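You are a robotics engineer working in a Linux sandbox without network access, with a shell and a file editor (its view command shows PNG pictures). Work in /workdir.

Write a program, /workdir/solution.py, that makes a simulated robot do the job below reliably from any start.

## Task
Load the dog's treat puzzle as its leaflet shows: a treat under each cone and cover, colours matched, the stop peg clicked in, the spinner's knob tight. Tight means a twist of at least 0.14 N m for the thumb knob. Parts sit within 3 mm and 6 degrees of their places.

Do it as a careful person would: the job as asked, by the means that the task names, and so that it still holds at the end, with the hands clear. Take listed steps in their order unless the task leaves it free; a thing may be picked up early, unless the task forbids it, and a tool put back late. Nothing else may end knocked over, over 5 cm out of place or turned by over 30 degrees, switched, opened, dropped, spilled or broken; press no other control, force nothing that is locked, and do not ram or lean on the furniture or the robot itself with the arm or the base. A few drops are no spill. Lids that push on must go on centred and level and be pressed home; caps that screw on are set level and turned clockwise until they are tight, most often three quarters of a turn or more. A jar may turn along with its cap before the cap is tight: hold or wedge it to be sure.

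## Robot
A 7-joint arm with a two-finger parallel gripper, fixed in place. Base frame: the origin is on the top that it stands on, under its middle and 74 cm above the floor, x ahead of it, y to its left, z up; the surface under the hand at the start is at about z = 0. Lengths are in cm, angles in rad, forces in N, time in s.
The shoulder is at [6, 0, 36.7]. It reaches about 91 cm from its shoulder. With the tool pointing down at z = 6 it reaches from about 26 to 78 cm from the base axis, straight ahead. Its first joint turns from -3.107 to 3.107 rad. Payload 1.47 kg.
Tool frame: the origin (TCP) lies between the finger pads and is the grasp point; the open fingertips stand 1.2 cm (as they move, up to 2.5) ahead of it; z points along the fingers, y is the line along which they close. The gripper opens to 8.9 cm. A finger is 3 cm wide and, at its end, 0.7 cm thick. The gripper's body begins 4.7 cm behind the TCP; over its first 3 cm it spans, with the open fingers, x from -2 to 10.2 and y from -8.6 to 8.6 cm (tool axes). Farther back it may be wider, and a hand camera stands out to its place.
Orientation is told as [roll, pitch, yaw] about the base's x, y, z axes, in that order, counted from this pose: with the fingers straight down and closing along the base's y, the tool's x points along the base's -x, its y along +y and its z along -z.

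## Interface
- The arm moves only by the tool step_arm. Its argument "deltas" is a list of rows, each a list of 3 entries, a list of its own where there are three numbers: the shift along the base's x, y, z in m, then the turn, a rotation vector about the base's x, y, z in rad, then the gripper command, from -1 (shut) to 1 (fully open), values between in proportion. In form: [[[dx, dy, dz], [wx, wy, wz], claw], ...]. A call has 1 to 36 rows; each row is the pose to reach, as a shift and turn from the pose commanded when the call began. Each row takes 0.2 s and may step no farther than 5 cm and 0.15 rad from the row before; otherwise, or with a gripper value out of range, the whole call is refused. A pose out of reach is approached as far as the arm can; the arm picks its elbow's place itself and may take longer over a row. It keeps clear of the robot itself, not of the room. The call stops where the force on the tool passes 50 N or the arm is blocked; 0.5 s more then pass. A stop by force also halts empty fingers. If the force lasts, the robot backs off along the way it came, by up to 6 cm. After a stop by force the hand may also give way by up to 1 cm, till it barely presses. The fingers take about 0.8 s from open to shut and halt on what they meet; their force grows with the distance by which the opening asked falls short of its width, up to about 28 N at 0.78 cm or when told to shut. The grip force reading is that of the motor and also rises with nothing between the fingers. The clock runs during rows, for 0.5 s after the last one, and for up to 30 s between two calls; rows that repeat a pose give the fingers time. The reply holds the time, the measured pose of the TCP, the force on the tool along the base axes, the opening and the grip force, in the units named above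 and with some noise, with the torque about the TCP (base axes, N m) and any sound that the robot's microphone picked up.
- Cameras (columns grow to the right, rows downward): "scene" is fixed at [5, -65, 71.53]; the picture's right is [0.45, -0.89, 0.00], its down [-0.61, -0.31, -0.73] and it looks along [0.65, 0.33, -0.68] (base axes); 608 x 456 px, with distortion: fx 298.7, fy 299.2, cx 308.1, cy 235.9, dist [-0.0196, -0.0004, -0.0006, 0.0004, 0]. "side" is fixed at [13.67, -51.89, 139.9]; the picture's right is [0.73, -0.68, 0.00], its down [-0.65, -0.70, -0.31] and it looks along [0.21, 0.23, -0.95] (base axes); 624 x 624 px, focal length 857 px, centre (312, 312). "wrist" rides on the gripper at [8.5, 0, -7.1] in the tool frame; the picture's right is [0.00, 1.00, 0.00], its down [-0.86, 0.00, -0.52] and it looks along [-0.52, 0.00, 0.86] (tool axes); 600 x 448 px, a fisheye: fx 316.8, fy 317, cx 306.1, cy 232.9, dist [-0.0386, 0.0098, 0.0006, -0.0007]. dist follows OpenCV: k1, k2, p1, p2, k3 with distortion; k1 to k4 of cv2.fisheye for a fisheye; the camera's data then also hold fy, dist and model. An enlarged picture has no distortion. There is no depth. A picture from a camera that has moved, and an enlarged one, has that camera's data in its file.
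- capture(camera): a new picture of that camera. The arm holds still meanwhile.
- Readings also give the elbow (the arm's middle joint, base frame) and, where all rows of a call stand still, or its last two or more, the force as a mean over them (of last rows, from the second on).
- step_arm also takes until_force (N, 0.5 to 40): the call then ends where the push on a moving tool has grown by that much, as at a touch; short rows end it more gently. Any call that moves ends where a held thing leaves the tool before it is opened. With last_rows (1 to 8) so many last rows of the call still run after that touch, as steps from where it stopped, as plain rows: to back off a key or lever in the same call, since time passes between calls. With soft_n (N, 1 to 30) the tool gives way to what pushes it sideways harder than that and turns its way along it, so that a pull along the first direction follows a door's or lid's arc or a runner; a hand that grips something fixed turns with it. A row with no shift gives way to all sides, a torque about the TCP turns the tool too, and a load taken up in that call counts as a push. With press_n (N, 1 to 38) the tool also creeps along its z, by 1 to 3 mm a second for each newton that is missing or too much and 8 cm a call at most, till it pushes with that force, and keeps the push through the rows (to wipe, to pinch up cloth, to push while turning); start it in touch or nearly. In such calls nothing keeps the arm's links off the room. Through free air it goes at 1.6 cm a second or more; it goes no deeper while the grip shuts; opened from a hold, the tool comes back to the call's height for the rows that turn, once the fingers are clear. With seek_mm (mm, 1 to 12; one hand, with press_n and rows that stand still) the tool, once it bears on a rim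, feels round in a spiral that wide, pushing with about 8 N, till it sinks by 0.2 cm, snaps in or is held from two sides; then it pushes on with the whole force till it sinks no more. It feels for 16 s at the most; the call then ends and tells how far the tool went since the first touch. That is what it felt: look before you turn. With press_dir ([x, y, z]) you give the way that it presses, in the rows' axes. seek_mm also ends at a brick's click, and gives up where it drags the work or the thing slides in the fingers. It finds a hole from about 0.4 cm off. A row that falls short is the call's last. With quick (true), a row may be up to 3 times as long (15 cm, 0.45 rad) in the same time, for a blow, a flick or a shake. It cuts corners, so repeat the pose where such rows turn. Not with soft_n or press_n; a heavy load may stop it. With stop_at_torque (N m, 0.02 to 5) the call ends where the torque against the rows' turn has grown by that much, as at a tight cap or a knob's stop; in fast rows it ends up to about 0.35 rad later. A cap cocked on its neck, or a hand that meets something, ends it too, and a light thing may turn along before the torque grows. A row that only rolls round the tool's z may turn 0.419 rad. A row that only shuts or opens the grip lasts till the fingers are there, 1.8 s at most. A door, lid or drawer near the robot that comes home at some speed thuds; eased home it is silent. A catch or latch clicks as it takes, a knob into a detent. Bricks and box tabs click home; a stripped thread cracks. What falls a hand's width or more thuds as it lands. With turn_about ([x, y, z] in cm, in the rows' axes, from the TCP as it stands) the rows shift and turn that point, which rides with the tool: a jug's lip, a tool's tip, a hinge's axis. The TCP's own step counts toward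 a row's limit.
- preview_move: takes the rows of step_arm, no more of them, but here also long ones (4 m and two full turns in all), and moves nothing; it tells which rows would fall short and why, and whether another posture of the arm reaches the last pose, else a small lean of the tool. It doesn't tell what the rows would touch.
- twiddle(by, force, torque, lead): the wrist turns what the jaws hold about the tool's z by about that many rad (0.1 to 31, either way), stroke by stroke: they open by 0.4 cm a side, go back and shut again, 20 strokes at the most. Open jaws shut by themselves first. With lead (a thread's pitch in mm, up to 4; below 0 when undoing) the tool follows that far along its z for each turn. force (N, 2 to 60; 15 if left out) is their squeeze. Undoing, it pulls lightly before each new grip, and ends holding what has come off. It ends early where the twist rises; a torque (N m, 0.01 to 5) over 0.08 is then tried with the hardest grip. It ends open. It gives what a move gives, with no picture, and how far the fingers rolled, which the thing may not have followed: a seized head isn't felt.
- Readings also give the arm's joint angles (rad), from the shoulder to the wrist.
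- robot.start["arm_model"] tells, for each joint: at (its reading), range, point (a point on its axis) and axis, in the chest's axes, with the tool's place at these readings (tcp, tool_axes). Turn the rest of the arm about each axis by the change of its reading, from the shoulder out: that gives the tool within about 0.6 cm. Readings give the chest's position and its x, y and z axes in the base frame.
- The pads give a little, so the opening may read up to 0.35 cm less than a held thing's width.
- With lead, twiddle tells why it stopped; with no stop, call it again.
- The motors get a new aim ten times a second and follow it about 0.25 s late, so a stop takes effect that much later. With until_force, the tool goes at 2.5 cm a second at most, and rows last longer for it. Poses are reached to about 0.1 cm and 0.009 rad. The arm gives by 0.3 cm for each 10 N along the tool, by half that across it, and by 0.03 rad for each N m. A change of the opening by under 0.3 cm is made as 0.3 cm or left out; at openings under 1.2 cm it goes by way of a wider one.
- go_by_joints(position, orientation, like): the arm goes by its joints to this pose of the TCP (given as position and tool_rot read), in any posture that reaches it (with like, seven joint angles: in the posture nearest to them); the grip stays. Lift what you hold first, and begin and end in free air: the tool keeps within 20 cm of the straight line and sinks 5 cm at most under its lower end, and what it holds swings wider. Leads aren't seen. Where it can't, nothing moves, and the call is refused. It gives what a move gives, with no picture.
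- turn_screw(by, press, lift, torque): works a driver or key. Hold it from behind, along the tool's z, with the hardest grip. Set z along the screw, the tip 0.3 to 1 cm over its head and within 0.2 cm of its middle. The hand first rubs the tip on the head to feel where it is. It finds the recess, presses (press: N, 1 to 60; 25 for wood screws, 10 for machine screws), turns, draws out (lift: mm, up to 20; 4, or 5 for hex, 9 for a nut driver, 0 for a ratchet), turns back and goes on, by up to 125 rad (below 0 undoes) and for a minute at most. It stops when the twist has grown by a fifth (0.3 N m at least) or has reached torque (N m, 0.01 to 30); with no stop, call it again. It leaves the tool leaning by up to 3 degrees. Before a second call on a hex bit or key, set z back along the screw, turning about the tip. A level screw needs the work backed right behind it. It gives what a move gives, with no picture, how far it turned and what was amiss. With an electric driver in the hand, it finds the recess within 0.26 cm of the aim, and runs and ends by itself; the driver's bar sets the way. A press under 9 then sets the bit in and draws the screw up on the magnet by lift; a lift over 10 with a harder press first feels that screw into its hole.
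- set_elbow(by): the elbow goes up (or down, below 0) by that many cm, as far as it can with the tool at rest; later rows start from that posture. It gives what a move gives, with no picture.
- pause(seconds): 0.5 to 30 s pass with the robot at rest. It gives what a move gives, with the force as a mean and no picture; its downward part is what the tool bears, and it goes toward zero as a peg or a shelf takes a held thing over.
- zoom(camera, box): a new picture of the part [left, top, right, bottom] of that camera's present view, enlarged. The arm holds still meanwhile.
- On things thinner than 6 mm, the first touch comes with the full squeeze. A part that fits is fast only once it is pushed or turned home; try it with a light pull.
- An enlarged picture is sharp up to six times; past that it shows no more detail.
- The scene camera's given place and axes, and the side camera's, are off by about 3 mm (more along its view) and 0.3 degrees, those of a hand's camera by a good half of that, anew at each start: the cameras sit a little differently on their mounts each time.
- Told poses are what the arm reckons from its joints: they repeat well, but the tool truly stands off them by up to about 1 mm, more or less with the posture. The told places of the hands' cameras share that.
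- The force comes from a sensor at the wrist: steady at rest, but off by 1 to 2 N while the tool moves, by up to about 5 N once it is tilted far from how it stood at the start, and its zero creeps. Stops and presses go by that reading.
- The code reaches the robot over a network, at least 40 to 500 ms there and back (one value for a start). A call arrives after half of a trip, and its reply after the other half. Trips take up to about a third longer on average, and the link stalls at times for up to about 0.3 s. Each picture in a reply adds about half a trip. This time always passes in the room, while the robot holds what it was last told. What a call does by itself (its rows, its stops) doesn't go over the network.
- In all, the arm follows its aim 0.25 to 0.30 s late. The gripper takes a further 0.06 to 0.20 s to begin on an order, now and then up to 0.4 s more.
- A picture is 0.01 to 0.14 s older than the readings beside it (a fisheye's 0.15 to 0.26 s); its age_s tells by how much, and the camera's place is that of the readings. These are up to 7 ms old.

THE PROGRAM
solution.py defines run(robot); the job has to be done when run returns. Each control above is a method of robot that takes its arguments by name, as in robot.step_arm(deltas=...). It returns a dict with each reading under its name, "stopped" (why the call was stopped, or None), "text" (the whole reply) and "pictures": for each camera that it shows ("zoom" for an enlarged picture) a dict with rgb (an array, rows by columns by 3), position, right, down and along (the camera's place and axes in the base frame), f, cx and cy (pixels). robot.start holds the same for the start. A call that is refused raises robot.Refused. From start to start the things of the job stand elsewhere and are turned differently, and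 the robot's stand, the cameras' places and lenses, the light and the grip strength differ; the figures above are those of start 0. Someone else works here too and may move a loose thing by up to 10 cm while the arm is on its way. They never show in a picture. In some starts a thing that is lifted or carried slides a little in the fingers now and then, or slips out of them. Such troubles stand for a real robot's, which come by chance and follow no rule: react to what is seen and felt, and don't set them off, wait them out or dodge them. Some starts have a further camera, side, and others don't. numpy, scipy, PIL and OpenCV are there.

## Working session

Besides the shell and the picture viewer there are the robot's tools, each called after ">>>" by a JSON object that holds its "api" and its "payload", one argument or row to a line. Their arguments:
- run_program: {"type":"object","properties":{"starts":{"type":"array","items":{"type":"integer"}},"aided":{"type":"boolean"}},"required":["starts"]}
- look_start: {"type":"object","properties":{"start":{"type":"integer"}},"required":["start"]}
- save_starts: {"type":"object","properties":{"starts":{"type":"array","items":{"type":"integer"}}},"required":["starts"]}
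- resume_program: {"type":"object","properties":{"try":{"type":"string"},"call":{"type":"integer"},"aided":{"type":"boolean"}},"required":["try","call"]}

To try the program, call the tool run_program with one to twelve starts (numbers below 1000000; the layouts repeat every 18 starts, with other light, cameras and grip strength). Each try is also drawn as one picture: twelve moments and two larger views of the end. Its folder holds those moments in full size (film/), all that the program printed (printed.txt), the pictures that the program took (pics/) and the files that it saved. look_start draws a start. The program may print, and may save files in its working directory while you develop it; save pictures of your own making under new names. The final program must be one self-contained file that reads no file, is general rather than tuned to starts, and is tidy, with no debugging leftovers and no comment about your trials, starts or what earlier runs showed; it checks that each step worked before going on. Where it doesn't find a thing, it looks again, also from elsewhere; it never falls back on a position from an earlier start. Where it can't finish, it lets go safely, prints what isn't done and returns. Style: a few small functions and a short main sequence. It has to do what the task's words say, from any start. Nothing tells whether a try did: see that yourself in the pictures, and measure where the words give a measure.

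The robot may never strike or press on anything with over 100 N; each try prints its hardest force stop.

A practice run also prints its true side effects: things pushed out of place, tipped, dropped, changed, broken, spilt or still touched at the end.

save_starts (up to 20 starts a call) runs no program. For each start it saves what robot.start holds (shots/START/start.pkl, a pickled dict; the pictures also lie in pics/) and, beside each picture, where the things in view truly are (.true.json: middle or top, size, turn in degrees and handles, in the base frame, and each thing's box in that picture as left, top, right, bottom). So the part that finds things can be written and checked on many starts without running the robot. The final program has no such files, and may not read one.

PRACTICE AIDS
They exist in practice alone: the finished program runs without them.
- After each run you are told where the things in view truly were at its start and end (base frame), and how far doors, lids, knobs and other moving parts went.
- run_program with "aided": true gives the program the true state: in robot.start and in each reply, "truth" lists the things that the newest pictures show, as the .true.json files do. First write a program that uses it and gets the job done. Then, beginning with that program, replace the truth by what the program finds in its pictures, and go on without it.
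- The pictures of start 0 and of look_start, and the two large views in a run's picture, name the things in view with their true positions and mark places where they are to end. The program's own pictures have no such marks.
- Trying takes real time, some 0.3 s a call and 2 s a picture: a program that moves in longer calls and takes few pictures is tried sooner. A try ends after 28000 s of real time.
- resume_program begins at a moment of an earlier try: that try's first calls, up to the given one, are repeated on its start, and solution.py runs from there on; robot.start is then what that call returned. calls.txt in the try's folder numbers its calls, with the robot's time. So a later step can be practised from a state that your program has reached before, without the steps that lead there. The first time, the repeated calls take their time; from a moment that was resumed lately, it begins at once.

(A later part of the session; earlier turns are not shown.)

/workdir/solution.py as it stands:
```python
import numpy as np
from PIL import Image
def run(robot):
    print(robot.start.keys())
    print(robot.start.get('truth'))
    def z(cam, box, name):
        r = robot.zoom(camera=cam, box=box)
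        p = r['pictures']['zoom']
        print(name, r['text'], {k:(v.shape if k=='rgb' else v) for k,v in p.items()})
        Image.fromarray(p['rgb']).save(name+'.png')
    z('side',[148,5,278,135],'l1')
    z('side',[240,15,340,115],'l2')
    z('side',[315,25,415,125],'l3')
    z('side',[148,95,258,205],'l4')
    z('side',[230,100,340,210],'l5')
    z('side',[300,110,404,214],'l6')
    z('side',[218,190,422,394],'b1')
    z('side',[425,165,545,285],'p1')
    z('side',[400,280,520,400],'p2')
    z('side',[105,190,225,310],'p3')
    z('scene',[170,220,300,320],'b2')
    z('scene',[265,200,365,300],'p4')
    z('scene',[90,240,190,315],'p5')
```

>>> {"api": "run_program", "payload": {
  "starts": [0],
  "aided": true
}}

```text
start 0: the program ran to its end; ended at 7 s after 13 calls; force stops 0; side effects: none; picture: runs/002_start0/film.png
truly, at the start (base frame, cm): puzzle board middle [48.7, -16.6, 2.8], turned -46.0 degrees; liver treat middle [30.3, -19.6, 0.8], turned -22.0 degrees; liver treat middle [28.5, -3.8, 0.8], turned -25.0 degrees; liver treat middle [22.3, 5.9, 0.8], turned 1.0 degrees; liver treat middle [36.8, 0.7, 0.8], turned 63.0 degrees; liver treat middle [32.2, 5.4, 0.8], turned 131.0 degrees; wooden cone middle [37.1, 11.0, 2.6], turned -55.0 degrees; wooden cone middle [32.3, 17.6, 2.6], turned -78.0 degrees; wooden cone middle [40.8, 4.8, 2.6], turned -50.0 degrees; sliding cover middle [54.6, -43.7, 1.7], turned -18.0 degrees; sliding cover middle [63.3, -33.7, 1.7], turned -31.0 degrees; bone spinner middle [83.3, -23.4, 0.8], turned -54.0 degrees; stop peg middle [72.2, -33.1, 1.6], turned -61.0 degrees; thumb knob middle [78.1, -31.0, 1.4], turned -77.0 degrees; puzzle leaflet middle [62.8, 9.8, 13.3], turned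 -53.0 degrees
truly, at the end (base frame, cm): puzzle board middle [48.7, -16.6, 2.8], turned -46.0 degrees; liver treat middle [30.3, -19.6, 0.8], turned -22.0 degrees; liver treat middle [28.5, -3.8, 0.8], turned -25.0 degrees; liver treat middle [22.3, 5.9, 0.8], turned 1.0 degrees; liver treat middle [36.8, 0.7, 0.8], turned 63.0 degrees; liver treat middle [32.2, 5.4, 0.8], turned 131.0 degrees; wooden cone middle [37.1, 11.0, 2.6], turned -55.0 degrees; wooden cone middle [32.3, 17.6, 2.6], turned -78.0 degrees; wooden cone middle [40.8, 4.8, 2.6], turned -50.0 degrees; sliding cover middle [54.6, -43.7, 1.7], turned -18.0 degrees; sliding cover middle [63.3, -33.7, 1.7], turned -31.0 degrees; bone spinner middle [83.3, -23.4, 0.8], turned -54.0 degrees; stop peg middle [72.2, -33.1, 1.6], turned -61.0 degrees; thumb knob middle [78.1, -31.0, 1.4], turned -77.0 degrees; puzzle leaflet middle [62.8, 9.8, 13.3], turned -53.0 degrees
y': 1202.6, 'age_s': 0.105, 'rgb': (624, 624, 3)}
l6 6.00 times; it has an f, cx and cy of its own {'position': array([ 13.67, -51.89, 139.9 ]), 'right': array([ 0.7311, -0.6823,  0.    ]), 'down': array([-0.6489, -0.6953, -0.309 ]), 'along': array([ 0.2108,  0.2259, -0.9511]), 'f': 5143.3, 'cx': 72.0, 'cy': 1212.0, 'age_s': 0.115, 'rgb': (624, 624, 3)}
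b1 3.06 times; it has an f, cx and cy of its own {'position': array([ 13.67, -51.89, 139.9 ]), 'right': array([ 0.7311, -0.6823,  0.    ]), 'down': array([-0.6489, -0.6953, -0.309 ]), 'along': array([ 0.2108,  0.2259, -0.9511]), 'f': 2622.1, 'cx': 287.5, 'cy': 373.2, 'age_s': 0.106, 'rgb': (624, 624, 3)}
p1 5.20 times; it has an f, cx and cy of its own {'position': array([ 13.67, -51.89, 139.9 ]), 'right': array([ 0.7311, -0.6823,  0.    ]), 'down': array([-0.6489, -0.6953, -0.309 ]), 'along': array([ 0.2108,  0.2259, -0.9511]), 'f': 4457.5, 'cx': -587.6, 'cy': 764.4, 'age_s': 0.11, 'rgb': (624, 624, 3)}
p2 5.20 times; it has an f, cx and cy of its own {'position': array([ 13.67, -51.89, 139.9 ]), 'right': array([ 0.7311, -0.6823,  0.    ]), 'down': array([-0.6489, -0.6953, -0.309 ]), 'along': array([ 0.2108,  0.2259, -0.9511]), 'f': 4457.5, 'cx': -457.6, 'cy': 166.4, 'age_s': 0.123, 'rgb': (624, 624, 3)}
p3 5.20 times; it has an f, cx and cy of its own {'position': array([ 13.67, -51.89, 139.9 ]), 'right': array([ 0.7311, -0.6823,  0.    ]), 'down': array([-0.6489, -0.6953, -0.309 ]), 'along': array([ 0.2108,  0.2259, -0.9511]), 'f': 4457.5, 'cx': 1076.4, 'cy': 634.4, 'age_s': 0.104, 'rgb': (624, 624, 3)}
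b2 4.52 times; it has an f, cx and cy of its own {'position': array([  5.  , -65.  ,  71.53]), 'right': array([ 0.4529, -0.8916,  0.    ]), 'down': array([-0.6061, -0.3079, -0.7334]), 'along': array([ 0.6539,  0.3321, -0.6798]), 'f': 1351.4, 'cx': 636.9, 'cy': 71.8, 'age_s': 0.106, 'rgb': (454, 608, 3)}
p4 4.55 times; it has an f, cx and cy of its own {'position': array([  5.  , -65.  ,  71.53]), 'right': array([ 0.4529, -0.8916,  0.    ]), 'down': array([-0.6061, -0.3079, -0.7334]), 'along': array([ 0.6539,  0.3321, -0.6798]), 'f': 1358.3, 'cx': 272.6, 'cy': 162.9, 'age_s': 0.107, 'rgb': (454, 608, 3)}
p5 5.93 times; it has an f, cx and cy of its own {'position': array([  5.  , -65.  ,  71.53]), 'right': array([ 0.4529, -0.8916,  0.    ]), 'down': array([-0.6061, -0.3079, -0.7334]), 'along': array([ 0.6539,  0.3321, -0.6798]), 'f': 1770.3, 'cx': 1310.6, 'cy': -22.7, 'age_s': 0.131, 'rgb': (454, 608, 3)}
```

```bash
cd /workdir; ls -R runs/002_start0; head -c 1500 runs/002_start0/printed.txt; mkdir -p tools; cat > tools/mont.py <<'EOF'
import sys
from PIL import Image
def mont(out, files, cols=3, scale=1.0):
    ims=[Image.open(f).convert('RGB') for f in files]
    w=int(max(i.width for i in ims)*scale); h=int(max(i.height for i in ims)*scale)
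    rows=(len(ims)+cols-1)//cols
    M=Image.new('RGB',(w*cols,h*rows))
    for k,i in enumerate(ims):
        if scale!=1: i=i.resize((int(i.width*scale),int(i.height*scale)),Image.LANCZOS)
        M.paste(i,(k%cols*w,k//cols*h))
    M.save(out)
if __name__=='__main__':
    mont(sys.argv[1], sys.argv[4:], int(sys.argv[2]), float(sys.argv[3]))
EOF
D=$(dirname $(find runs/002_start0 -name l1.png)); python3 tools/mont.py /tmp/a.png 3 1 $D/l[1-6].png;  python3 tools/mont.py /tmp/b.png 3 1 $D/b1.png $D/p[1-3].png $D/b2.png $D/p4.png
```

```text
runs/002_start0:
b1.png
b2.png
calls.txt
film
film.png
l1.png
l2.png
l3.png
l4.png
l5.png
l6.png
p1.png
p2.png
p3.png
p4.png
p5.png
pics
printed.txt
solution.py

runs/002_start0/film:
00_0s.png
01_0s.png
02_0s.png
03_5s.png
04_5s.png
05_5s.png
06_5s.png
07_5s.png
08_5s.png
09_7s.png
10_7s.png
11_7s.png

runs/002_start0/pics:
000_scene.json
000_scene.png
000_side.json
000_side.png
000_wrist.json
000_wrist.png
001_zoom.json
001_zoom.png
002_zoom.json
002_zoom.png
003_zoom.json
003_zoom.png
004_zoom.json
004_zoom.png
005_zoom.json
005_zoom.png
006_zoom.json
006_zoom.png
007_zoom.json
007_zoom.png
008_zoom.json
008_zoom.png
009_zoom.json
009_zoom.png
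010_zoom.json
010_zoom.png
012_zoom.json
012_zoom.png
013_zoom.json
013_zoom.png
014_zoom.json
014_zoom.png
dict_keys(['stopped', 'text', 'time', 'position', 'tool_rot', 'contact_force', 'moment', 'finger_gap', 'grasp_force', 'joint angles', 'elbow', 'chest position', 'chest axes', 'truth', 'pictures', 'arm_model'])
[{'name': 'puzzle board', 'centre': [48.7, -16.6, 2.8], 'size': [32.0, 22.0, 5.6], 'yaw': -46.0, 'tilt': 0, 'foot_top_z': [0.0, 5.6]}, {'name': 'liver treat', 'centre': [30.3, -19.6, 0.8], 'size': [2.5, 2.5, 1.6], 'yaw': -22.0, 'tilt': 0, 'foot_top_z': [0.0, 1.6]}, {'name': 'liver treat', 'centre': [28.5, -3.8, 0.8], 'size': [2.5, 2.5, 1.6], 'yaw': -25.0, 'tilt': 0, 'foot_top_z': [0.0, 1.6]}, {'name': 'liver treat', 'centre': [22.3, 5.9, 0.8], 'size': [2.5, 2.5, 1.6], 'yaw': 1.0, 'tilt': 0, 'foot_top_z': [0.0, 1.6]}, {'name': 'liver treat', 'centre': [36.8, 0.7, 0.8], 'size': [2.5, 2.5, 1.6], 'yaw': 63.0, 'tilt': 0, 'foot_top_z': [0.0, 1.6]}, {'name': 'liver treat', 'centre': [32.2, 5.4, 0.8], 'size': [2.5, 2.5, 1.6], 'yaw': 131.0, 'tilt': 0, 'foot_top_z': [0.0, 1.6]}, {'name': 'wooden cone', 'centre': [37.1, 11.0, 2.6], 'size': [4.6, 4.6, 5.2], 'yaw': -55.0, 'tilt': 0, 'foot_top_z': [0.0, 5.2]}, {'name': 'wooden cone', 'centre': [32.3, 17.6, 2.6], 'size': [4.6, 4.6, 5.2], 'yaw': -78.0, 'tilt': 0, 'foot_top_z': [0.0, 5.2]}, {'name': 'wooden cone', 'centre': [40.8, 4.8, 2.6], 'size': [4.6, 4.6, 5.2], 'yaw': -50.0, 'tilt': 0, 'foot_top_z': [0.0, 5.2]}, {'name': 'sliding cover', 'centre': [54.6, -43.7, 1.7], 'size': [5.4, 5.0, 3.4], 'yaw': -18.0, 'tilt': 0, 'foot_top_z': [
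```

View /tmp/a.png

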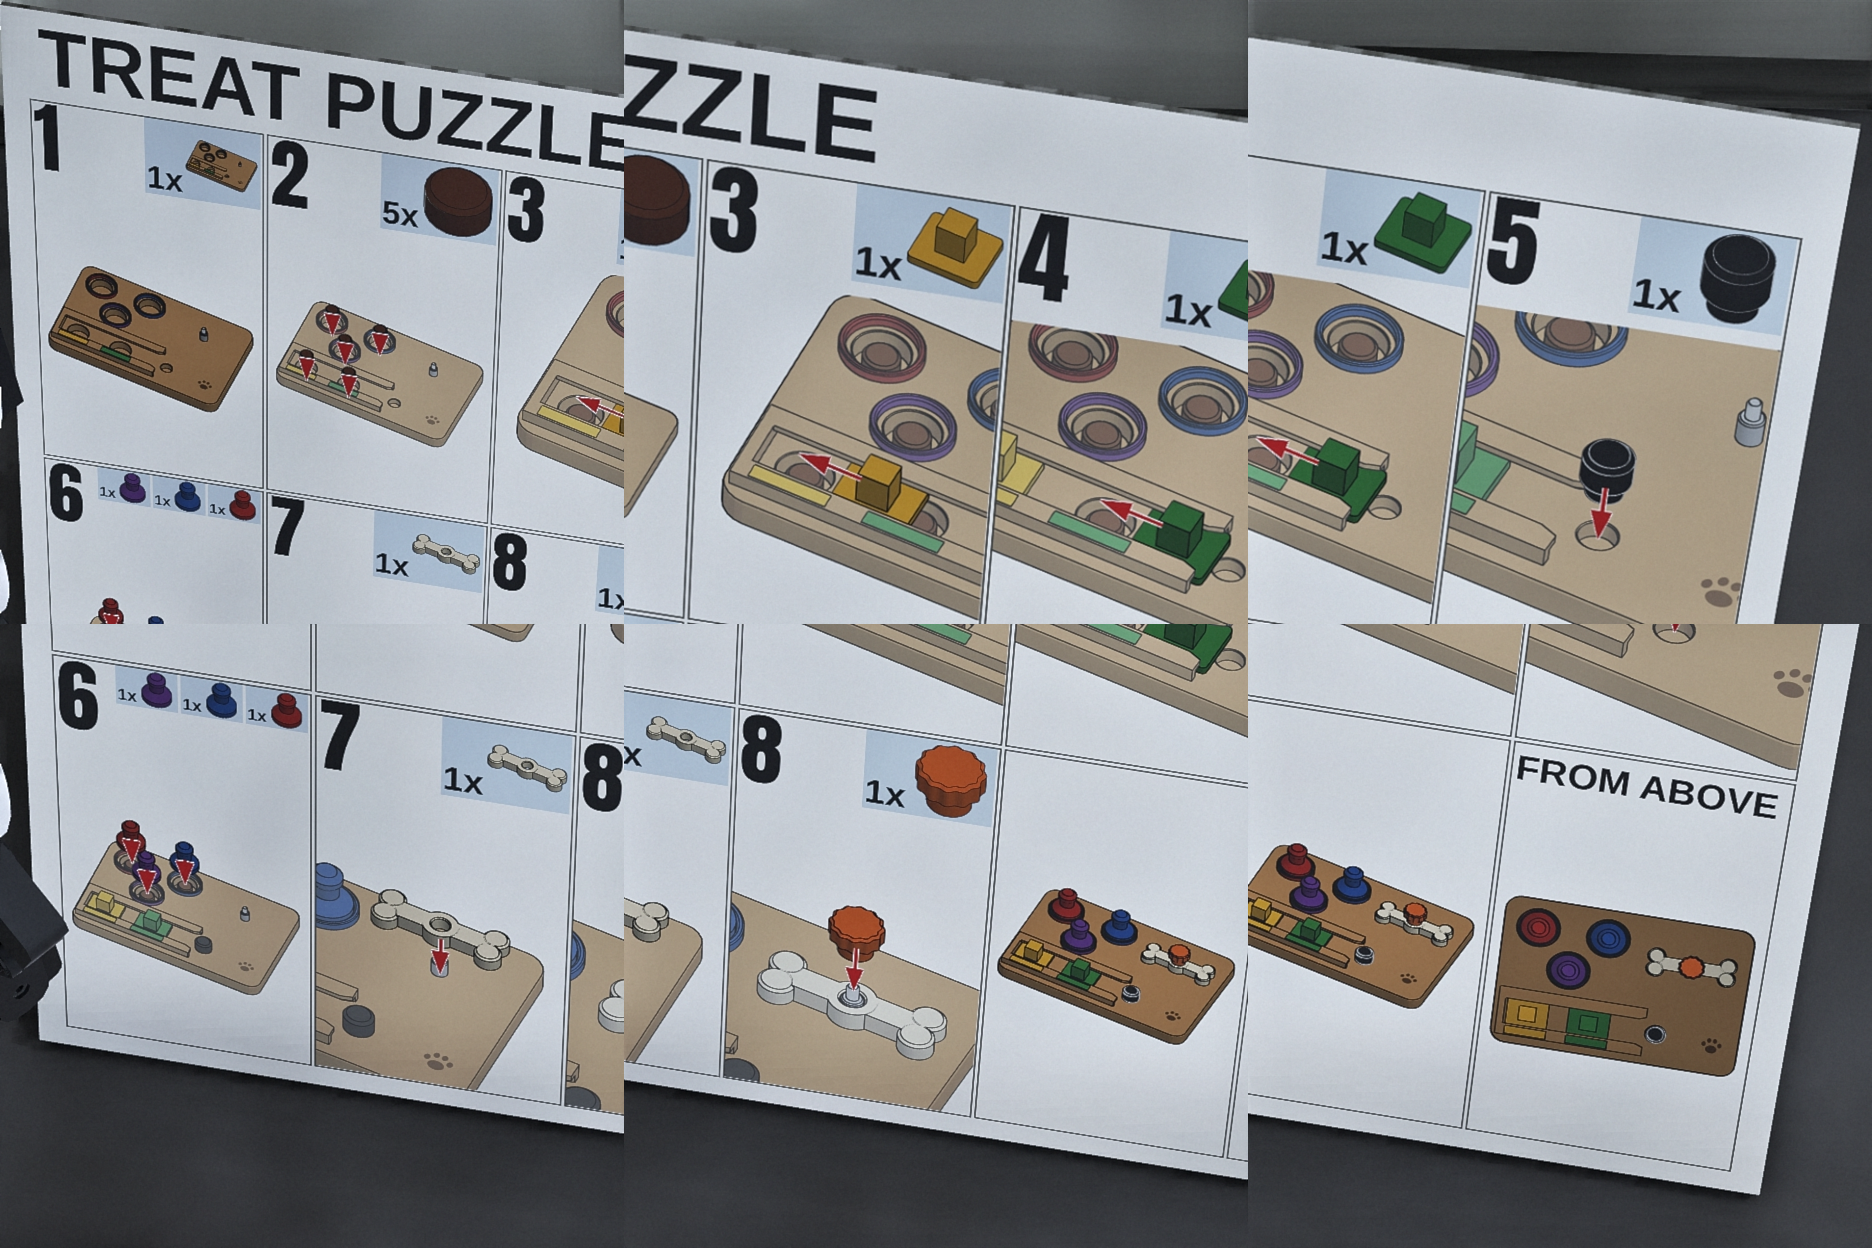

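View /tmp/b.png

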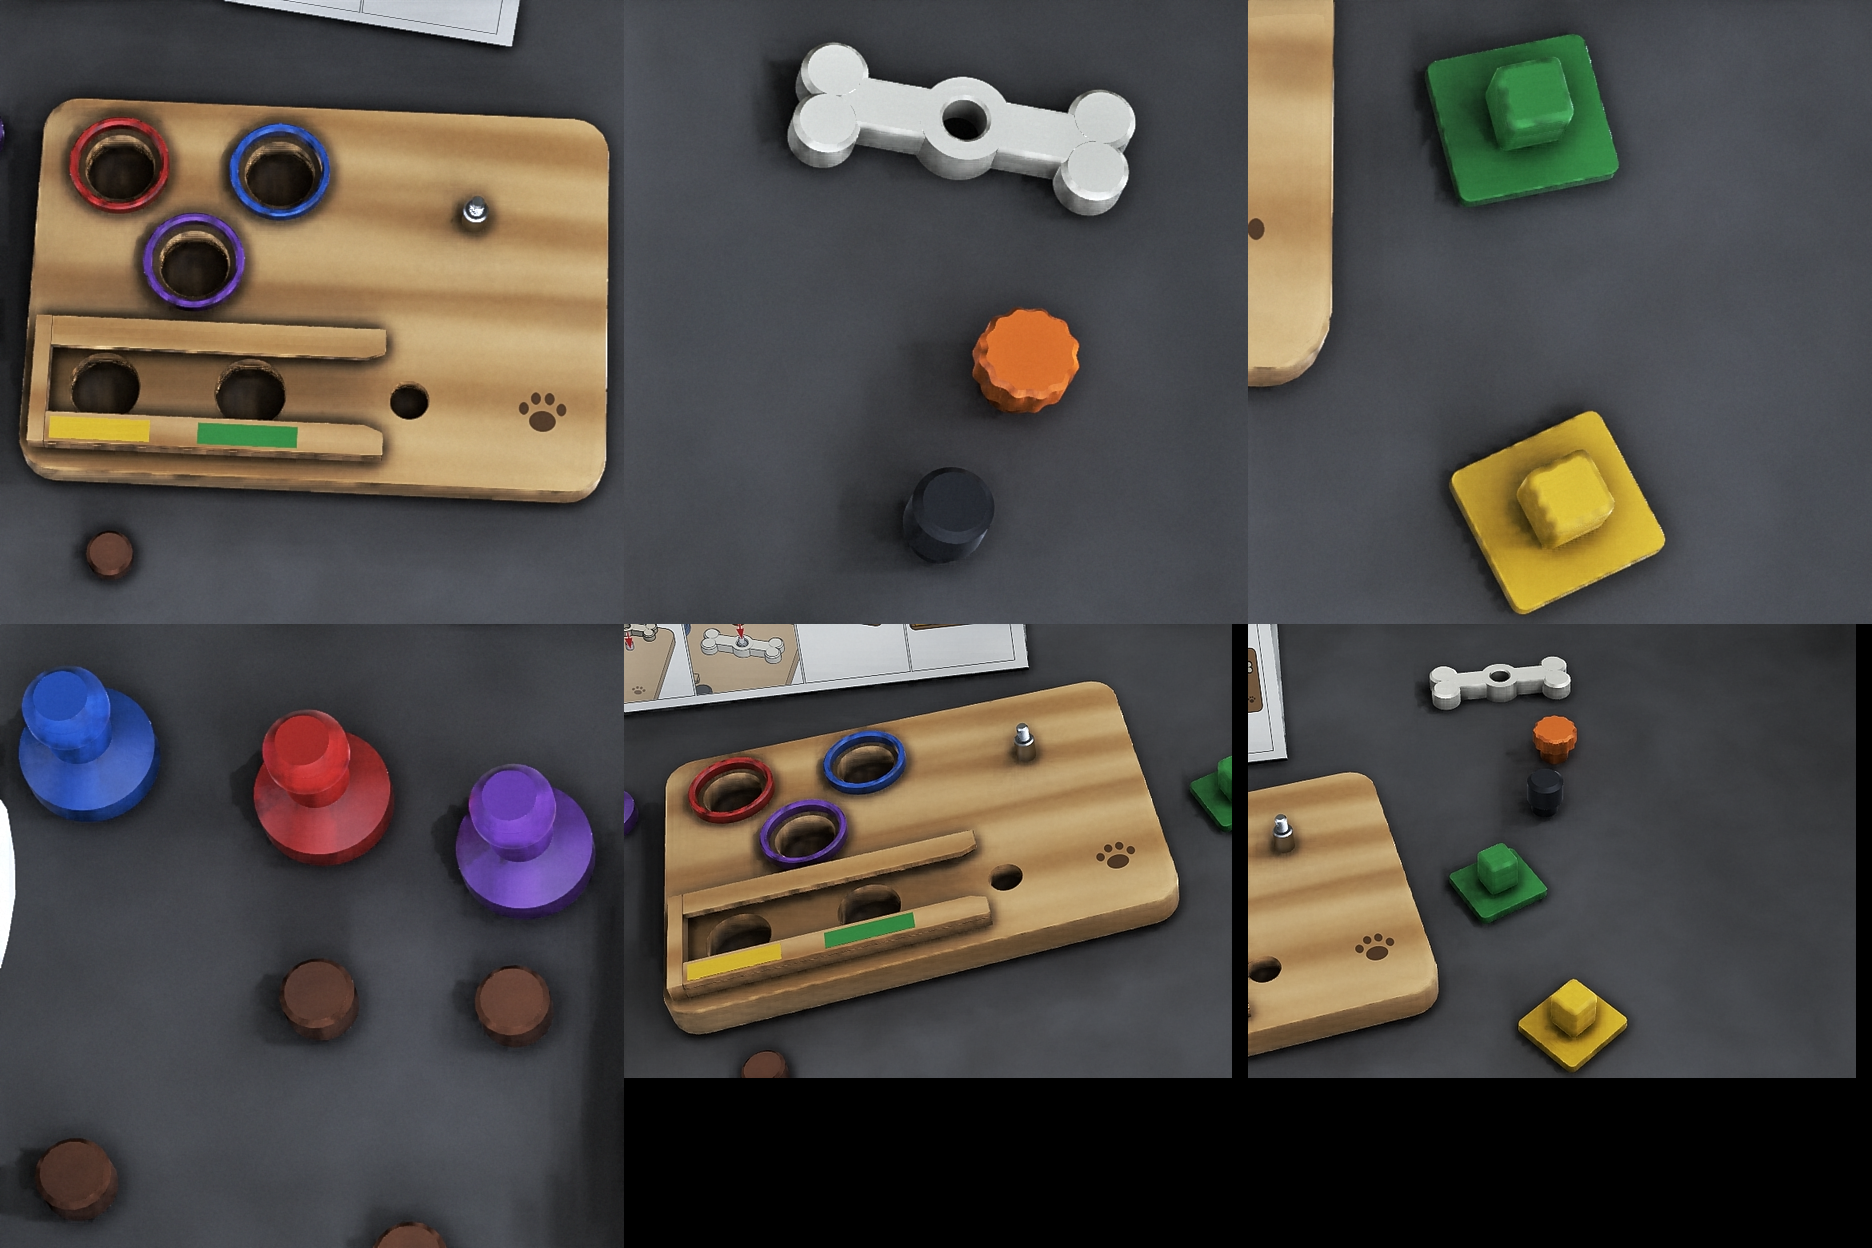

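>>> {"api": "look_start", "payload": {
  "start": 5
}}

```text
time: 0.0
position: [45.29, -9.71, 30.6]
tool_rot: [0.0, 0.0, 0.002]
contact_force: [0.0, 0.0, 0.0]
moment: [0.0, 0.0, 0.0]
finger_gap: 8.88
grasp_force: 0.1
joint angles: [-1.792, -0.944, 1.223, 2.236, 0.88, 1.426, 2.192]
elbow: [15.82, 21.1, 55.32]
chest position: [0.0, -0.0, 36.69]
chest axes: [[1.0, 0.0004, 0.0], [-0.0004, 1.0, 0.0], [0.0, 0.0, 1.0]]
pictures: runs/003_start5/pics/000_scene.png, runs/003_start5/pics/000_wrist.png, runs/003_start5/pics/000_side.png
```

View /workdir/runs/002_start0/film.png

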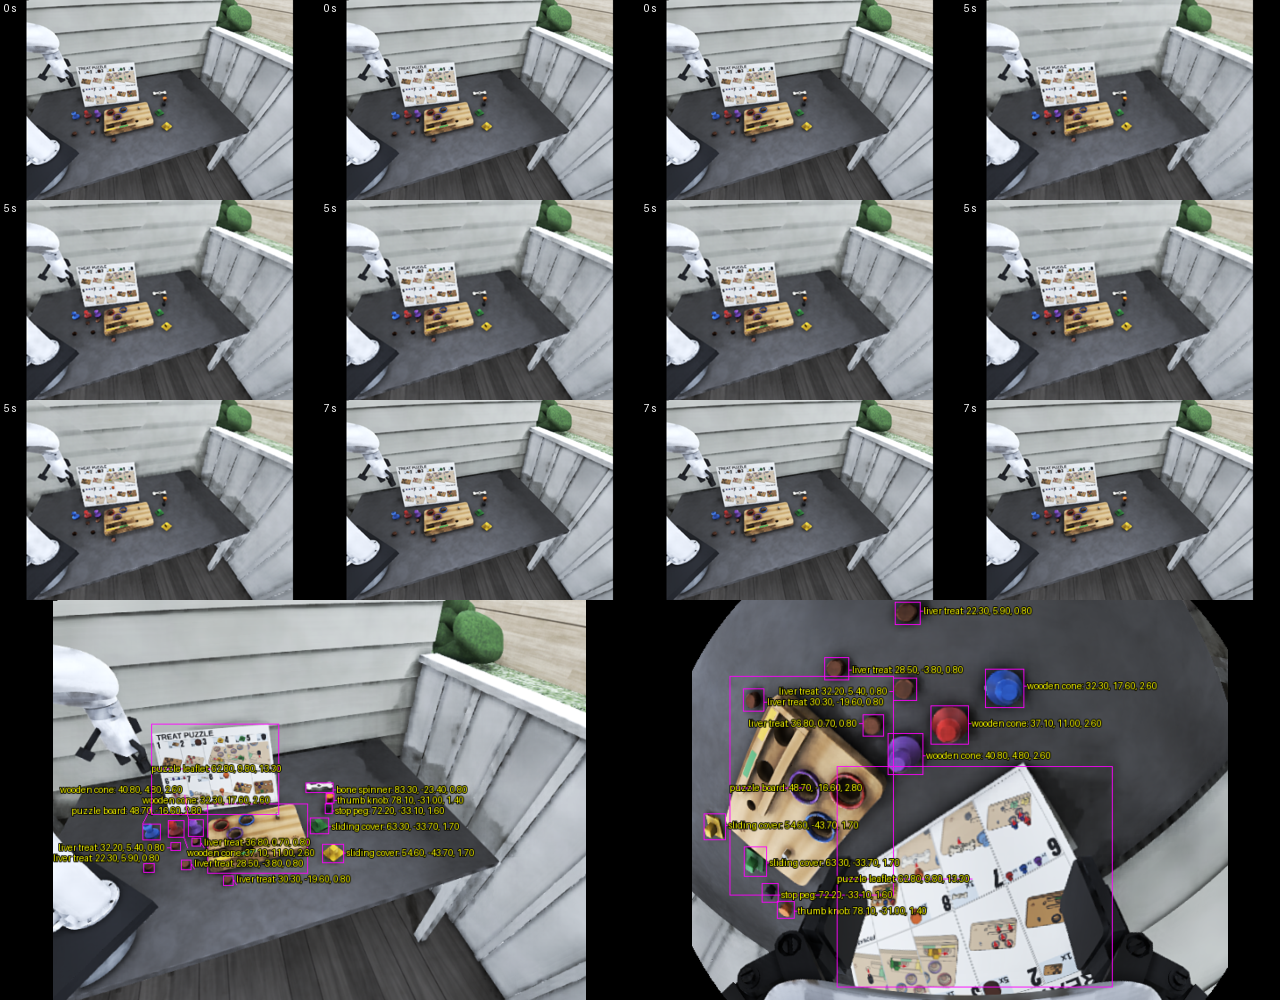

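```bash
cd /workdir; cat runs/002_start0/calls.txt; cat > tools/lay.py <<'EOF'
import json,pickle,numpy as np
def truth(i):
    d={}
    for c in ('scene','side','wrist'):
        try: t=json.load(open(f'/workdir/shots/{i}/pics/000_{c}.true.json'))
        except: continue
        for x in t['things']: d[(x['name'],tuple(x['centre']))]=x
    return list(d.values())
if __name__=='__main__':
  for i in range(18):
    T=truth(i); s=pickle.load(open(f'/workdir/shots/{i}/start.pkl','rb'))
    b=[t for t in T if t['name']=='puzzle board'][0]
    a=np.radians(b['yaw']); R=np.array([[np.cos(a),np.sin(a)],[-np.sin(a),np.cos(a)]])
    print(i,'n',len(T),'board',b['centre'],b['yaw'],'robot in board',np.round(R@-np.array(b['centre'][:2])),'tcp',s['position'],s['tool_rot'],'chest',s['chest position'], 'sh',s['arm_model']['point'][1])
    out=[]
    for t in sorted(T,key=lambda t:t['name']):
        if t is b: continue
        p=np.array(t['centre'][:2]); q=R@(p-b['centre'][:2])
        out.append(f"{t['name'].split()[-1]}({q[0]:.0f},{q[1]:.0f},{t['yaw']-b['yaw']:.0f})r{np.hypot(p[0]-6,p[1]):.0f}" if t['name'].split()[-1] in('cover','spinner','leaflet') else f"{t['name'].split()[-1]}({q[0]:.0f},{q[1]:.0f})r{np.hypot(p[0]-6,p[1]):.0f}")
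    print('    ',' '.join(out))
EOF
python3 tools/lay.py
```

```text
1 0.1 s zoom
2 0.8 s zoom
3 1.3 s zoom
4 1.8 s zoom
5 2.4 s zoom
6 3.0 s zoom
7 3.6 s zoom
8 4.2 s zoom
9 4.8 s zoom
10 5.3 s zoom
11 5.9 s zoom
12 6.4 s zoom
13 6.9 s zoom
0 n 15 board [48.7, -16.6, 2.8] -46.0 robot in board [-46. -24.] tcp [37.0, 12.8, 29.02] [-0.002, 0.0, -0.002] chest [0.01, -0.01, 36.69] sh [6.0, 0.0, 0.0]
     spinner(29,20,-8)r81 treat(-11,-15)r31 treat(-23,-6)r23 treat(-35,-3)r17 treat(-21,3)r31 treat(-27,3)r27 leaflet(-9,28,-7)r58 cover(24,-15,28)r65 cover(22,-1,15)r66 peg(28,5)r74 knob(31,11)r78 cone(-28,11)r33 cone(-36,12)r32 cone(-21,9)r35
1 n 14 board [21.6, -42.6, 2.8] -97.0 robot in board [-40. -27.] tcp [10.36, -48.46, 31.03] [0.002, 0.0, 0.0] chest [-0.01, -0.0, 36.71] sh [6.0, 0.0, 0.0]
     spinner(24,13,23)r73 treat(-10,-20)r30 treat(-22,-17)r19 treat(-38,-6)r15 treat(-21,-10)r22 treat(-24,-2)r25 cover(36,-12,-6)r77 cover(22,-16,-1)r62 peg(25,6)r70 knob(34,-2)r76 cone(-29,14)r37 cone(-35,1)r22 cone(-24,7)r32
2 n 15 board [48.4, 21.4, 2.8] 11.0 robot in board [-52. -12.] tcp [47.19, 24.97, 24.58] [0.0, 0.0, 0.0] chest [0.03, -0.01, 36.7] sh [6.0, 0.0, 0.0]
     spinner(29,8,-12)r78 treat(-22,0)r27 treat(-27,2)r24 treat(-32,7)r24 treat(-20,9)r34 treat(-31,13)r30 leaflet(11,29,-19)r70 cover(32,-17,-34)r77 cover(22,-7,0)r67 peg(23,-1)r70 knob(29,1)r76 cone(-28,22)r39 cone(-37,20)r34 cone(-21,17)r39
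3 n 15 board [52.9, -16.3, 2.8] -42.0 robot in board [-50. -23.] tcp [45.34, -9.51, 29.93] [0.0, 0.0, 0.002] chest [-0.0, -0.0, 36.72] sh [6.0, 0.0, 0.0]
     spinner(29,11,14)r80 treat(-15,-17)r31 treat(-28,-9)r20 treat(-21,-19)r24 treat(-22,-13)r24 treat(-21,-4)r29 leaflet(13,28,-2)r75 cover(23,-19,-39)r69 cover(23,-8,-24)r69 peg(20,3)r70 knob(31,-8)r78 cone(-35,9)r30 cone(-38,16)r36 cone(-24,13)r38
4 n 15 board [56.2, -12.6, 2.8] -53.0 robot in board [-44. -37.] tcp [44.72, 12.01, 32.38] [0.002, 0.0, -0.002] chest [-0.01, -0.0, 36.69] sh [6.0, 0.0, 0.0]
     spinner(28,9,3)r80 treat(-16,-22)r27 treat(-24,-21)r20 treat(-36,-7)r26 treat(-20,-15)r27 treat(-24,-9)r28 leaflet(-1,26,3)r71 cover(33,-8,44)r77 cover(25,-16,-3)r67 peg(22,0)r71 knob(25,-8)r69 cone(-30,-1)r33 cone(-40,-0)r32 cone(-22,0)r38
5 n 15 board [44.3, 14.8, 2.8] -144.0 robot in board [ 45. -14.] tcp [45.29, -9.71, 30.6] [0.0, 0.0, 0.002] chest [0.0, -0.0, 36.69] sh [6.0, 0.0, 0.0]
     spinner(26,25,41)r38 treat(-21,-11)r60 treat(-20,-19)r60 treat(-31,-16)r71 treat(-22,-5)r62 treat(-28,-4)r68 leaflet(-11,33,25)r67 cover(35,5,-1)r16 cover(25,-8,7)r15 peg(24,1)r19 knob(23,15)r31 cone(-34,8)r76 cone(-41,3)r82 cone(-26,7)r68
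6 n 15 board [56.9, -13.2, 2.8] -41.0 robot in board [-52. -27.] tcp [37.69, 13.03, 28.66] [-0.002, 0.0, 0.002] chest [-0.0, -0.02, 36.72] sh [6.0, 0.0, 0.0]
     spinner(26,3,-5)r78 treat(-22,-20)r26 treat(-27,2)r32 treat(-34,-10)r19 treat(-14,-17)r33 treat(-23,-13)r26 leaflet(-1,27,-3)r68 cover(28,-20,0)r76 cover(21,-12,5)r69 peg(22,-6)r71 knob(32,-14)r80 cone(-27,10)r39 cone(-37,5)r30 cone(-21,5)r39
7 n 14 board [49.3, -19.5, 2.8] -53.0 robot in board [-45. -28.] tcp [42.47, -26.41, 35.26] [0.0, 0.0, 0.0] chest [-0.0, -0.01, 36.71] sh [6.0, 0.0, 0.0]
     spinner(25,18,33)r78 treat(-20,-5)r28 treat(-20,-13)r24 treat(-37,2)r25 treat(-24,-0)r29 treat(-29,-8)r20 cover(32,1,2)r77 cover(23,-5,12)r67 peg(21,3)r67 knob(29,9)r78 cone(-32,12)r36 cone(-41,9)r31 cone(-23,7)r35
8 n 15 board [50.2, -17.6, 2.8] -46.0 robot in board [-48. -24.] tcp [40.99, 13.58, 35.55] [-0.002, 0.0, 0.0] chest [-0.0, -0.01, 36.7] sh [6.0, 0.0, 0.0]
     spinner(25,20,-7)r79 treat(-11,-15)r32 treat(-26,-18)r18 treat(-33,-3)r20 treat(-20,11)r38 treat(-22,-8)r24 leaflet(-10,35,9)r64 cover(34,-10,32)r78 cover(24,-2,3)r69 peg(20,5)r68 knob(22,13)r73 cone(-32,11)r32 cone(-40,3)r22 cone(-21,18)r44
9 n 15 board [45.1, -13.6, 2.8] 142.0 robot in board [44. 17.] tcp [44.35, -13.11, 32.86] [0.002, 0.002, 0.002] chest [0.01, 0.0, 36.68] sh [6.0, 0.0, 0.0]
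     spinner(28,5,8)r14 treat(-13,-17)r60 treat(-28,-15)r73 treat(-37,-4)r78 treat(-21,-1)r62 treat(-28,-7)r70 leaflet(-1,25,-9)r42 cover(33,-13,-14)r28 cover(16,-23,-45)r43 peg(25,-7)r25 knob(25,-15)r32 cone(-31,17)r71 cone(-40,7)r80 cone(-27,7)r66
10 n 15 board [47.8, 6.2, 2.8] 177.0 robot in board [47.  9.] tcp [35.92, -21.84, 27.24] [0.0, 0.0, 0.0] chest [0.0, -0.01, 36.7] sh [6.0, 0.0, 0.0]
     spinner(27,10,-337)r14 treat(-6,-21)r56 treat(-25,-11)r69 treat(-36,-14)r81 treat(-20,-15)r65 treat(-30,-1)r73 leaflet(13,31,-2)r36 cover(32,-16,-35)r26 cover(16,-17,-23)r36 peg(26,-3)r19 knob(21,-8)r26 cone(-28,10)r69 cone(-37,-3)r79 cone(-22,2)r64
11 n 15 board [46.4, -12.2, 2.8] 119.0 robot in board [33. 35.] tcp [37.75, -21.45, 30.24] [0.0, 0.0, 0.002] chest [0.0, 0.0, 36.69] sh [6.0, 0.0, 0.0]
     spinner(22,18,2)r14 treat(-18,-16)r66 treat(-16,-22)r69 treat(-22,-26)r76 treat(-22,-6)r63 treat(-28,-16)r74 leaflet(-10,25,19)r40 cover(34,-10,24)r40 cover(27,2,-6)r28 peg(22,7)r24 knob(33,8)r22 cone(-34,-0)r71 cone(-34,-8)r75 cone(-27,2)r63
12 n 14 board [50.5, -18.8, 2.8] -48.0 robot in board [-48. -25.] tcp [40.34, -16.78, 34.47] [0.0, 0.0, 0.0] chest [0.01, -0.01, 36.71] sh [6.0, 0.0, 0.0]
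     spinner(26,15,13)r78 treat(-25,7)r34 treat(-26,-15)r19 treat(-27,-6)r22 treat(-20,-4)r29 treat(-30,8)r32 cover(30,-13,-6)r74 cover(25,-5,0)r71 peg(14,16)r69 knob(32,7)r81 cone(-31,14)r37 cone(-43,0)r21 cone(-19,16)r44
13 n 15 board [24.2, -38.9, 2.8] -95.0 robot in board [-37. -27.] tcp [27.48, -32.5, 30.41] [0.0, 0.0, 0.0] chest [0.02, -0.0, 36.68] sh [6.0, 0.0, 0.0]
     spinner(23,16,21)r71 treat(-22,-16)r16 treat(-21,-8)r21 treat(-34,-4)r18 treat(-24,5)r30 treat(-22,-3)r24 leaflet(-13,29,13)r56 cover(37,1,-11)r78 cover(20,-17,-28)r58 peg(24,4)r66 knob(27,-4)r67 cone(-30,8)r31 cone(-41,-5)r17 cone(-22,12)r37
14 n 15 board [28.5, 13.2, 2.8] -88.0 robot in board [ 12. -29.] tcp [41.85, 19.72, 35.2] [0.0, 0.0, 0.0] chest [-0.0, -0.01, 36.7] sh [6.0, 0.0, 0.0]
     spinner(27,12,-7)r38 treat(-22,-16)r35 treat(-24,-8)r39 treat(-35,-7)r50 treat(-21,-2)r40 treat(-14,-15)r28 leaflet(9,30,-8)r53 cover(37,-15,-5)r26 cover(24,-12,-34)r16 peg(25,-2)r25 knob(33,2)r32 cone(-24,14)r52 cone(-28,5)r49 cone(-21,5)r43
15 n 14 board [54.3, -13.9, 2.8] -46.0 robot in board [-48. -29.] tcp [31.64, -23.51, 27.2] [0.002, 0.0, 0.0] chest [-0.01, -0.01, 36.69] sh [6.0, 0.0, 0.0]
     spinner(28,10,-18)r80 treat(-22,-14)r24 treat(-28,-10)r22 treat(-35,-10)r17 treat(-20,-4)r31 treat(-27,-2)r28 cover(34,-17,-11)r78 cover(16,-22,-15)r60 peg(22,-3)r69 knob(35,-2)r82 cone(-34,6)r33 cone(-40,-2)r23 cone(-26,4)r34
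16 n 15 board [26.1, 21.1, 2.8] -78.0 robot in board [ 15. -30.] tcp [45.44, 8.68, 33.68] [0.0, 0.0, -0.002] chest [0.01, 0.0, 36.69] sh [6.0, 0.0, 0.0]
     spinner(32,3,-11)r31 treat(-24,-3)r45 treat(-30,-12)r48 treat(-39,-4)r59 treat(-22,4)r48 treat(-31,1)r53 leaflet(15,25,-11)r49 cover(31,-14,-27)r18 cover(23,-10,-15)r16 peg(22,1)r26 knob(33,-4)r26 cone(-24,22)r61 cone(-38,11)r65 cone(-25,12)r54
17 n 14 board [52.6, -19.4, 2.8] -46.0 robot in board [-50. -24.] tcp [30.18, -35.37, 27.54] [0.0, 0.0, -0.003] chest [0.01, -0.0, 36.7] sh [6.0, 0.0, 0.0]
     spinner(24,17,-22)r80 treat(-24,-6)r26 treat(-23,-16)r24 treat(-29,-14)r19 treat(-19,10)r41 treat(-35,3)r25 cover(33,-10,30)r79 cover(15,-17,-11)r61 peg(22,-3)r71 knob(30,6)r81 cone(-21,18)r46 cone(-35,13)r35 cone(-26,8)r35
```

```bash
cd /workdir; cat > tools/cam.py <<'EOF'
import numpy as np, cv2, json, pickle
from PIL import Image
def load(path):
    p=json.load(open(path.replace('.png','.json')))
    p={k:(np.array(v) if isinstance(v,list) else v) for k,v in p.items()}
    p['rgb']=np.array(Image.open(path).convert('RGB'))
    return p
def project(p,P):
    P=np.asarray(P,float); d=P-p['position']
    x,y,z=d@p['right'],d@p['down'],d@p['along']
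    m=p.get('model')
    if m=='fisheye':
        r=np.hypot(x,y)+1e-9; t=np.arctan2(r,z); k=p['dist']
        s=t*(1+k[0]*t**2+k[1]*t**4+k[2]*t**6+k[3]*t**8)/r
        u,v=x*s,y*s
    else:
        z=np.maximum(z,1e-3); u,v=x/z,y/z
        if m=='radial':
            k1,k2,p1,p2,k3=p['dist']; r2=np.minimum(u*u+v*v,4); s=1+k1*r2+k2*r2**2+k3*r2**3
            u,v=u*s+2*p1*u*v+p2*(r2+2*u*u), v*s+p1*(r2+2*v*v)+2*p2*u*v
    return np.stack([p['f']*u+p['cx'],p.get('fy',p['f'])*v+p['cy']],-1)
def ortho(p,c,half,z,ppc,yaw=0):
    """picture of plane z: columns along local +x, rows along local -y"""
    hx,hy=(half,half) if np.isscalar(half) else half
    xs=np.arange(-hx,hx,1/ppc); ys=np.arange(hy,-hy,-1/ppc)
    X,Y=np.meshgrid(xs,ys); ca,sa=np.cos(yaw),np.sin(yaw)
    P=np.stack([c[0]+ca*X-sa*Y,c[1]+sa*X+ca*Y,np.full_like(X,z)],-1)
    uv=project(p,P).astype(np.float32)
    return cv2.remap(p['rgb'],uv[...,0],uv[...,1],cv2.INTER_CUBIC)
def grid(im,half,ppc,step=5,col=(255,255,0)):
    hx,hy=(half,half) if np.isscalar(half) else half
    im=im.copy(); o=im.copy()
    for x in np.arange(-(hx//step)*step,hx,step):
        u=int(round((x+hx)*ppc)); cv2.line(o,(u,0),(u,im.shape[0]),col,1); cv2.putText(im,f'{x:g}',(u+2,10),0,0.35,col,1)
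    for y in np.arange(-(hy//step)*step,hy,step):
        v=int(round((hy-y)*ppc)); cv2.line(o,(0,v),(im.shape[1],v),col,1); cv2.putText(im,f'{y:g}',(0,v-2),0,0.35,col,1)
    return cv2.addWeighted(im,0.7,o,0.3,0)
EOF
python3 - <<'EOF'
import sys; sys.path.insert(0,'/workdir/tools')
from cam import *
ims=[]
for i in (2,7,9,11,12,15):
    p=load(f'/workdir/shots/{i}/pics/000_scene.png')
    im=ortho(p,(0,0),30,10,8); im=(255*(im/255.)**0.6).astype(np.uint8)
    ims.append(grid(im,30,8))
Image.fromarray(np.vstack([np.hstack(ims[:3]),np.hstack(ims[3:])])).save('/tmp/a.png')
EOF
cat > base.py <<'EOF'
import numpy as np, time
from PIL import Image
from scipy.spatial.transform import Rotation as Rot
DOWN=np.diag([-1.,1,-1])
def rot_of(r): return Rot.from_euler('xyz',r['tool_rot']).as_matrix()@DOWN
def tool(yaw,tilt=0,az=0):
    return (Rot.from_rotvec(tilt*np.array([np.sin(az),-np.cos(az),0]))*Rot.from_euler('z',yaw)).as_matrix()@DOWN
class Arm:
    def __init__(s,robot):
        s.robot=robot; s.r=robot.start; s.p=np.array(s.r['position']); s.R=rot_of(s.r); s.claw=1.
    def rows(s,p,R,step=3.,turn=0.12,claw=None,n=1):
        claw=s.claw if claw is None else claw
        d=np.array(p)-s.p; w=Rot.from_matrix(R@s.R.T).as_rotvec()
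        n=int(max(n,np.ceil(np.linalg.norm(d)/step),np.ceil(np.linalg.norm(w)/turn)))
        return [[(d*k/n/100).tolist(),(w*k/n).tolist(),claw] for k in range(1,n+1)]
    def move(s,p,R=None,step=3.,claw=None,hold=0,**kw):
        R=s.R if R is None else R
        rows=s.rows(p,R,step,claw=claw); rows+=rows[-1:]*hold
        s.r=s.robot.step_arm(deltas=rows,**kw)
        if claw is not None: s.claw=claw
        if s.r['stopped']: s.p=np.array(s.r['position']); s.R=rot_of(s.r); print('STOP',s.r['text'])
        else: s.p=np.array(p,float); s.R=R
        return s.r
    def joints(s,p,R,like=None):
        kw={} if like is None else dict(like=list(map(float,like)))
        s.r=s.robot.go_by_joints(position=list(map(float,p)),orientation=Rot.from_matrix(R@DOWN).as_euler('xyz').tolist(),**kw)
        s.p=np.array(p,float); s.R=R
        return s.r
    def preview(s,p,R):
        return s.robot.preview_move(deltas=s.rows(p,R,1000,10))
EOF
cat base.py > solution.py; cat >> solution.py <<'EOF'
def run(robot):
    a=Arm(robot)
    t=time.time(); r=a.move([40,0,32]); print(time.time()-t, {k:v for k,v in r.items() if k not in('pictures','truth')}, r['pictures'].keys())
    for x,tilt,yaw in [(70,0,0),(76,0,0),(78,0,0),(80,0,0),(84,20,3.1),(84,30,3.1),(88,40,3.1),(88,40,0),(26,0,0),(24,0,0),(22,0,0),(22,0,3.1),(20,-30,0),(20,-45,0)]:
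        r=a.preview([x,0,1.5],tool(yaw,np.radians(tilt),0)); print(x,tilt,yaw,{k:v for k,v in r.items() if k!='truth'})
EOF
```

```text
(no output)
```

>>> {"api": "run_program", "payload": {
  "starts": [0]
}}

```text
start 0: the program ran to its end; ended at 5 s after 15 calls; force stops 0; side effects: none; picture: runs/004_start0/film.png
truly, at the start (base frame, cm): puzzle board middle [48.7, -16.6, 2.8], turned -46.0 degrees; liver treat middle [30.3, -19.6, 0.8], turned -22.0 degrees; liver treat middle [28.5, -3.8, 0.8], turned -25.0 degrees; liver treat middle [22.3, 5.9, 0.8], turned 1.0 degrees; liver treat middle [36.8, 0.7, 0.8], turned 63.0 degrees; liver treat middle [32.2, 5.4, 0.8], turned 131.0 degrees; wooden cone middle [37.1, 11.0, 2.6], turned -55.0 degrees; wooden cone middle [32.3, 17.6, 2.6], turned -78.0 degrees; wooden cone middle [40.8, 4.8, 2.6], turned -50.0 degrees; sliding cover middle [54.6, -43.7, 1.7], turned -18.0 degrees; sliding cover middle [63.3, -33.7, 1.7], turned -31.0 degrees; bone spinner middle [83.3, -23.4, 0.8], turned -54.0 degrees; stop peg middle [72.2, -33.1, 1.6], turned -61.0 degrees; thumb knob middle [78.1, -31.0, 1.4], turned -77.0 degrees; puzzle leaflet middle [62.8, 9.8, 13.3], turned -53.0 degrees
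truly, at the end (base frame, cm): puzzle board middle [48.7, -16.6, 2.8], turned -46.0 degrees; liver treat middle [30.3, -19.6, 0.8], turned -22.0 degrees; liver treat middle [28.5, -3.8, 0.8], turned -25.0 degrees; liver treat middle [22.3, 5.9, 0.8], turned 1.0 degrees; liver treat middle [36.8, 0.7, 0.8], turned 63.0 degrees; liver treat middle [32.2, 5.4, 0.8], turned 131.0 degrees; wooden cone middle [37.1, 11.0, 2.6], turned -55.0 degrees; wooden cone middle [32.3, 17.6, 2.6], turned -78.0 degrees; wooden cone middle [40.8, 4.8, 2.6], turned -50.0 degrees; sliding cover middle [54.6, -43.7, 1.7], turned -18.0 degrees; sliding cover middle [63.3, -33.7, 1.7], turned -31.0 degrees; bone spinner middle [83.3, -23.4, 0.8], turned -54.0 degrees; stop peg middle [72.2, -33.1, 1.6], turned -61.0 degrees; thumb knob middle [78.1, -31.0, 1.4], turned -77.0 degrees; puzzle leaflet middle [62.8, 9.8, 13.3], turned -53.0 degrees
 7 at its end (1 is at the shoulder); short by 38.0 cm and 2.217 rad; another posture of the arm reaches the last pose)', 'would fall short': 'row 1 (row 1: joint 7 at its end (1 is at the shoulder); short by 38.0 cm and 2.217 rad; another posture of the arm reaches the last pose)', 'pictures': {}}
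88 40 3.1 {'stopped': None, 'text': 'would fall short: row 1 (row 1: joint 7 at its end (1 is at the shoulder); short by 39.7 cm and 2.182 rad; another posture of the arm reaches the last pose)', 'would fall short': 'row 1 (row 1: joint 7 at its end (1 is at the shoulder); short by 39.7 cm and 2.182 rad; another posture of the arm reaches the last pose)', 'pictures': {}}
88 40 0 {'stopped': None, 'text': 'every row is in reach', 'every row is in reach': '', 'pictures': {}}
26 0 0 {'stopped': None, 'text': 'every row is in reach', 'every row is in reach': '', 'pictures': {}}
24 0 0 {'stopped': None, 'text': "would fall short: row 1 (row 1: the arm would meet the robot's body; short by 2.6 cm and 0.0 rad; no clear posture reaches the last pose from here; it does with the tool turned by [-0.192, 0.192, 0.0] rad about the base axes)", 'would fall short': "row 1 (row 1: the arm would meet the robot's body; short by 2.6 cm and 0.0 rad; no clear posture reaches the last pose from here; it does with the tool turned by [-0.192, 0.192, 0.0] rad about the base axes)", 'pictures': {}}
22 0 0 {'stopped': None, 'text': 'would fall short: row 1 (row 1: joint 4 at its end (1 is at the shoulder); short by 6.3 cm and 0.0 rad; no clear posture reaches the last pose from here; it does with the tool turned by [-0.367, 0.367, 0.0] rad about the base axes)', 'would fall short': 'row 1 (row 1: joint 4 at its end (1 is at the shoulder); short by 6.3 cm and 0.0 rad; no clear posture reaches the last pose from here; it does with the tool turned by [-0.367, 0.367, 0.0] rad about the base axes)', 'pictures': {}}
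22 0 3.1 {'stopped': None, 'text': 'would fall short: row 1 (row 1: joint 2, 7 at its end (1 is at the shoulder); short by 23.9 cm and 2.094 rad; another posture of the arm reaches the last pose)', 'would fall short': 'row 1 (row 1: joint 2, 7 at its end (1 is at the shoulder); short by 23.9 cm and 2.094 rad; another posture of the arm reaches the last pose)', 'pictures': {}}
20 -30 0 {'stopped': None, 'text': 'every row is in reach', 'every row is in reach': '', 'pictures': {}}
20 -45 0 {'stopped': None, 'text': 'every row is in reach', 'every row is in reach': '', 'pictures': {}}
```

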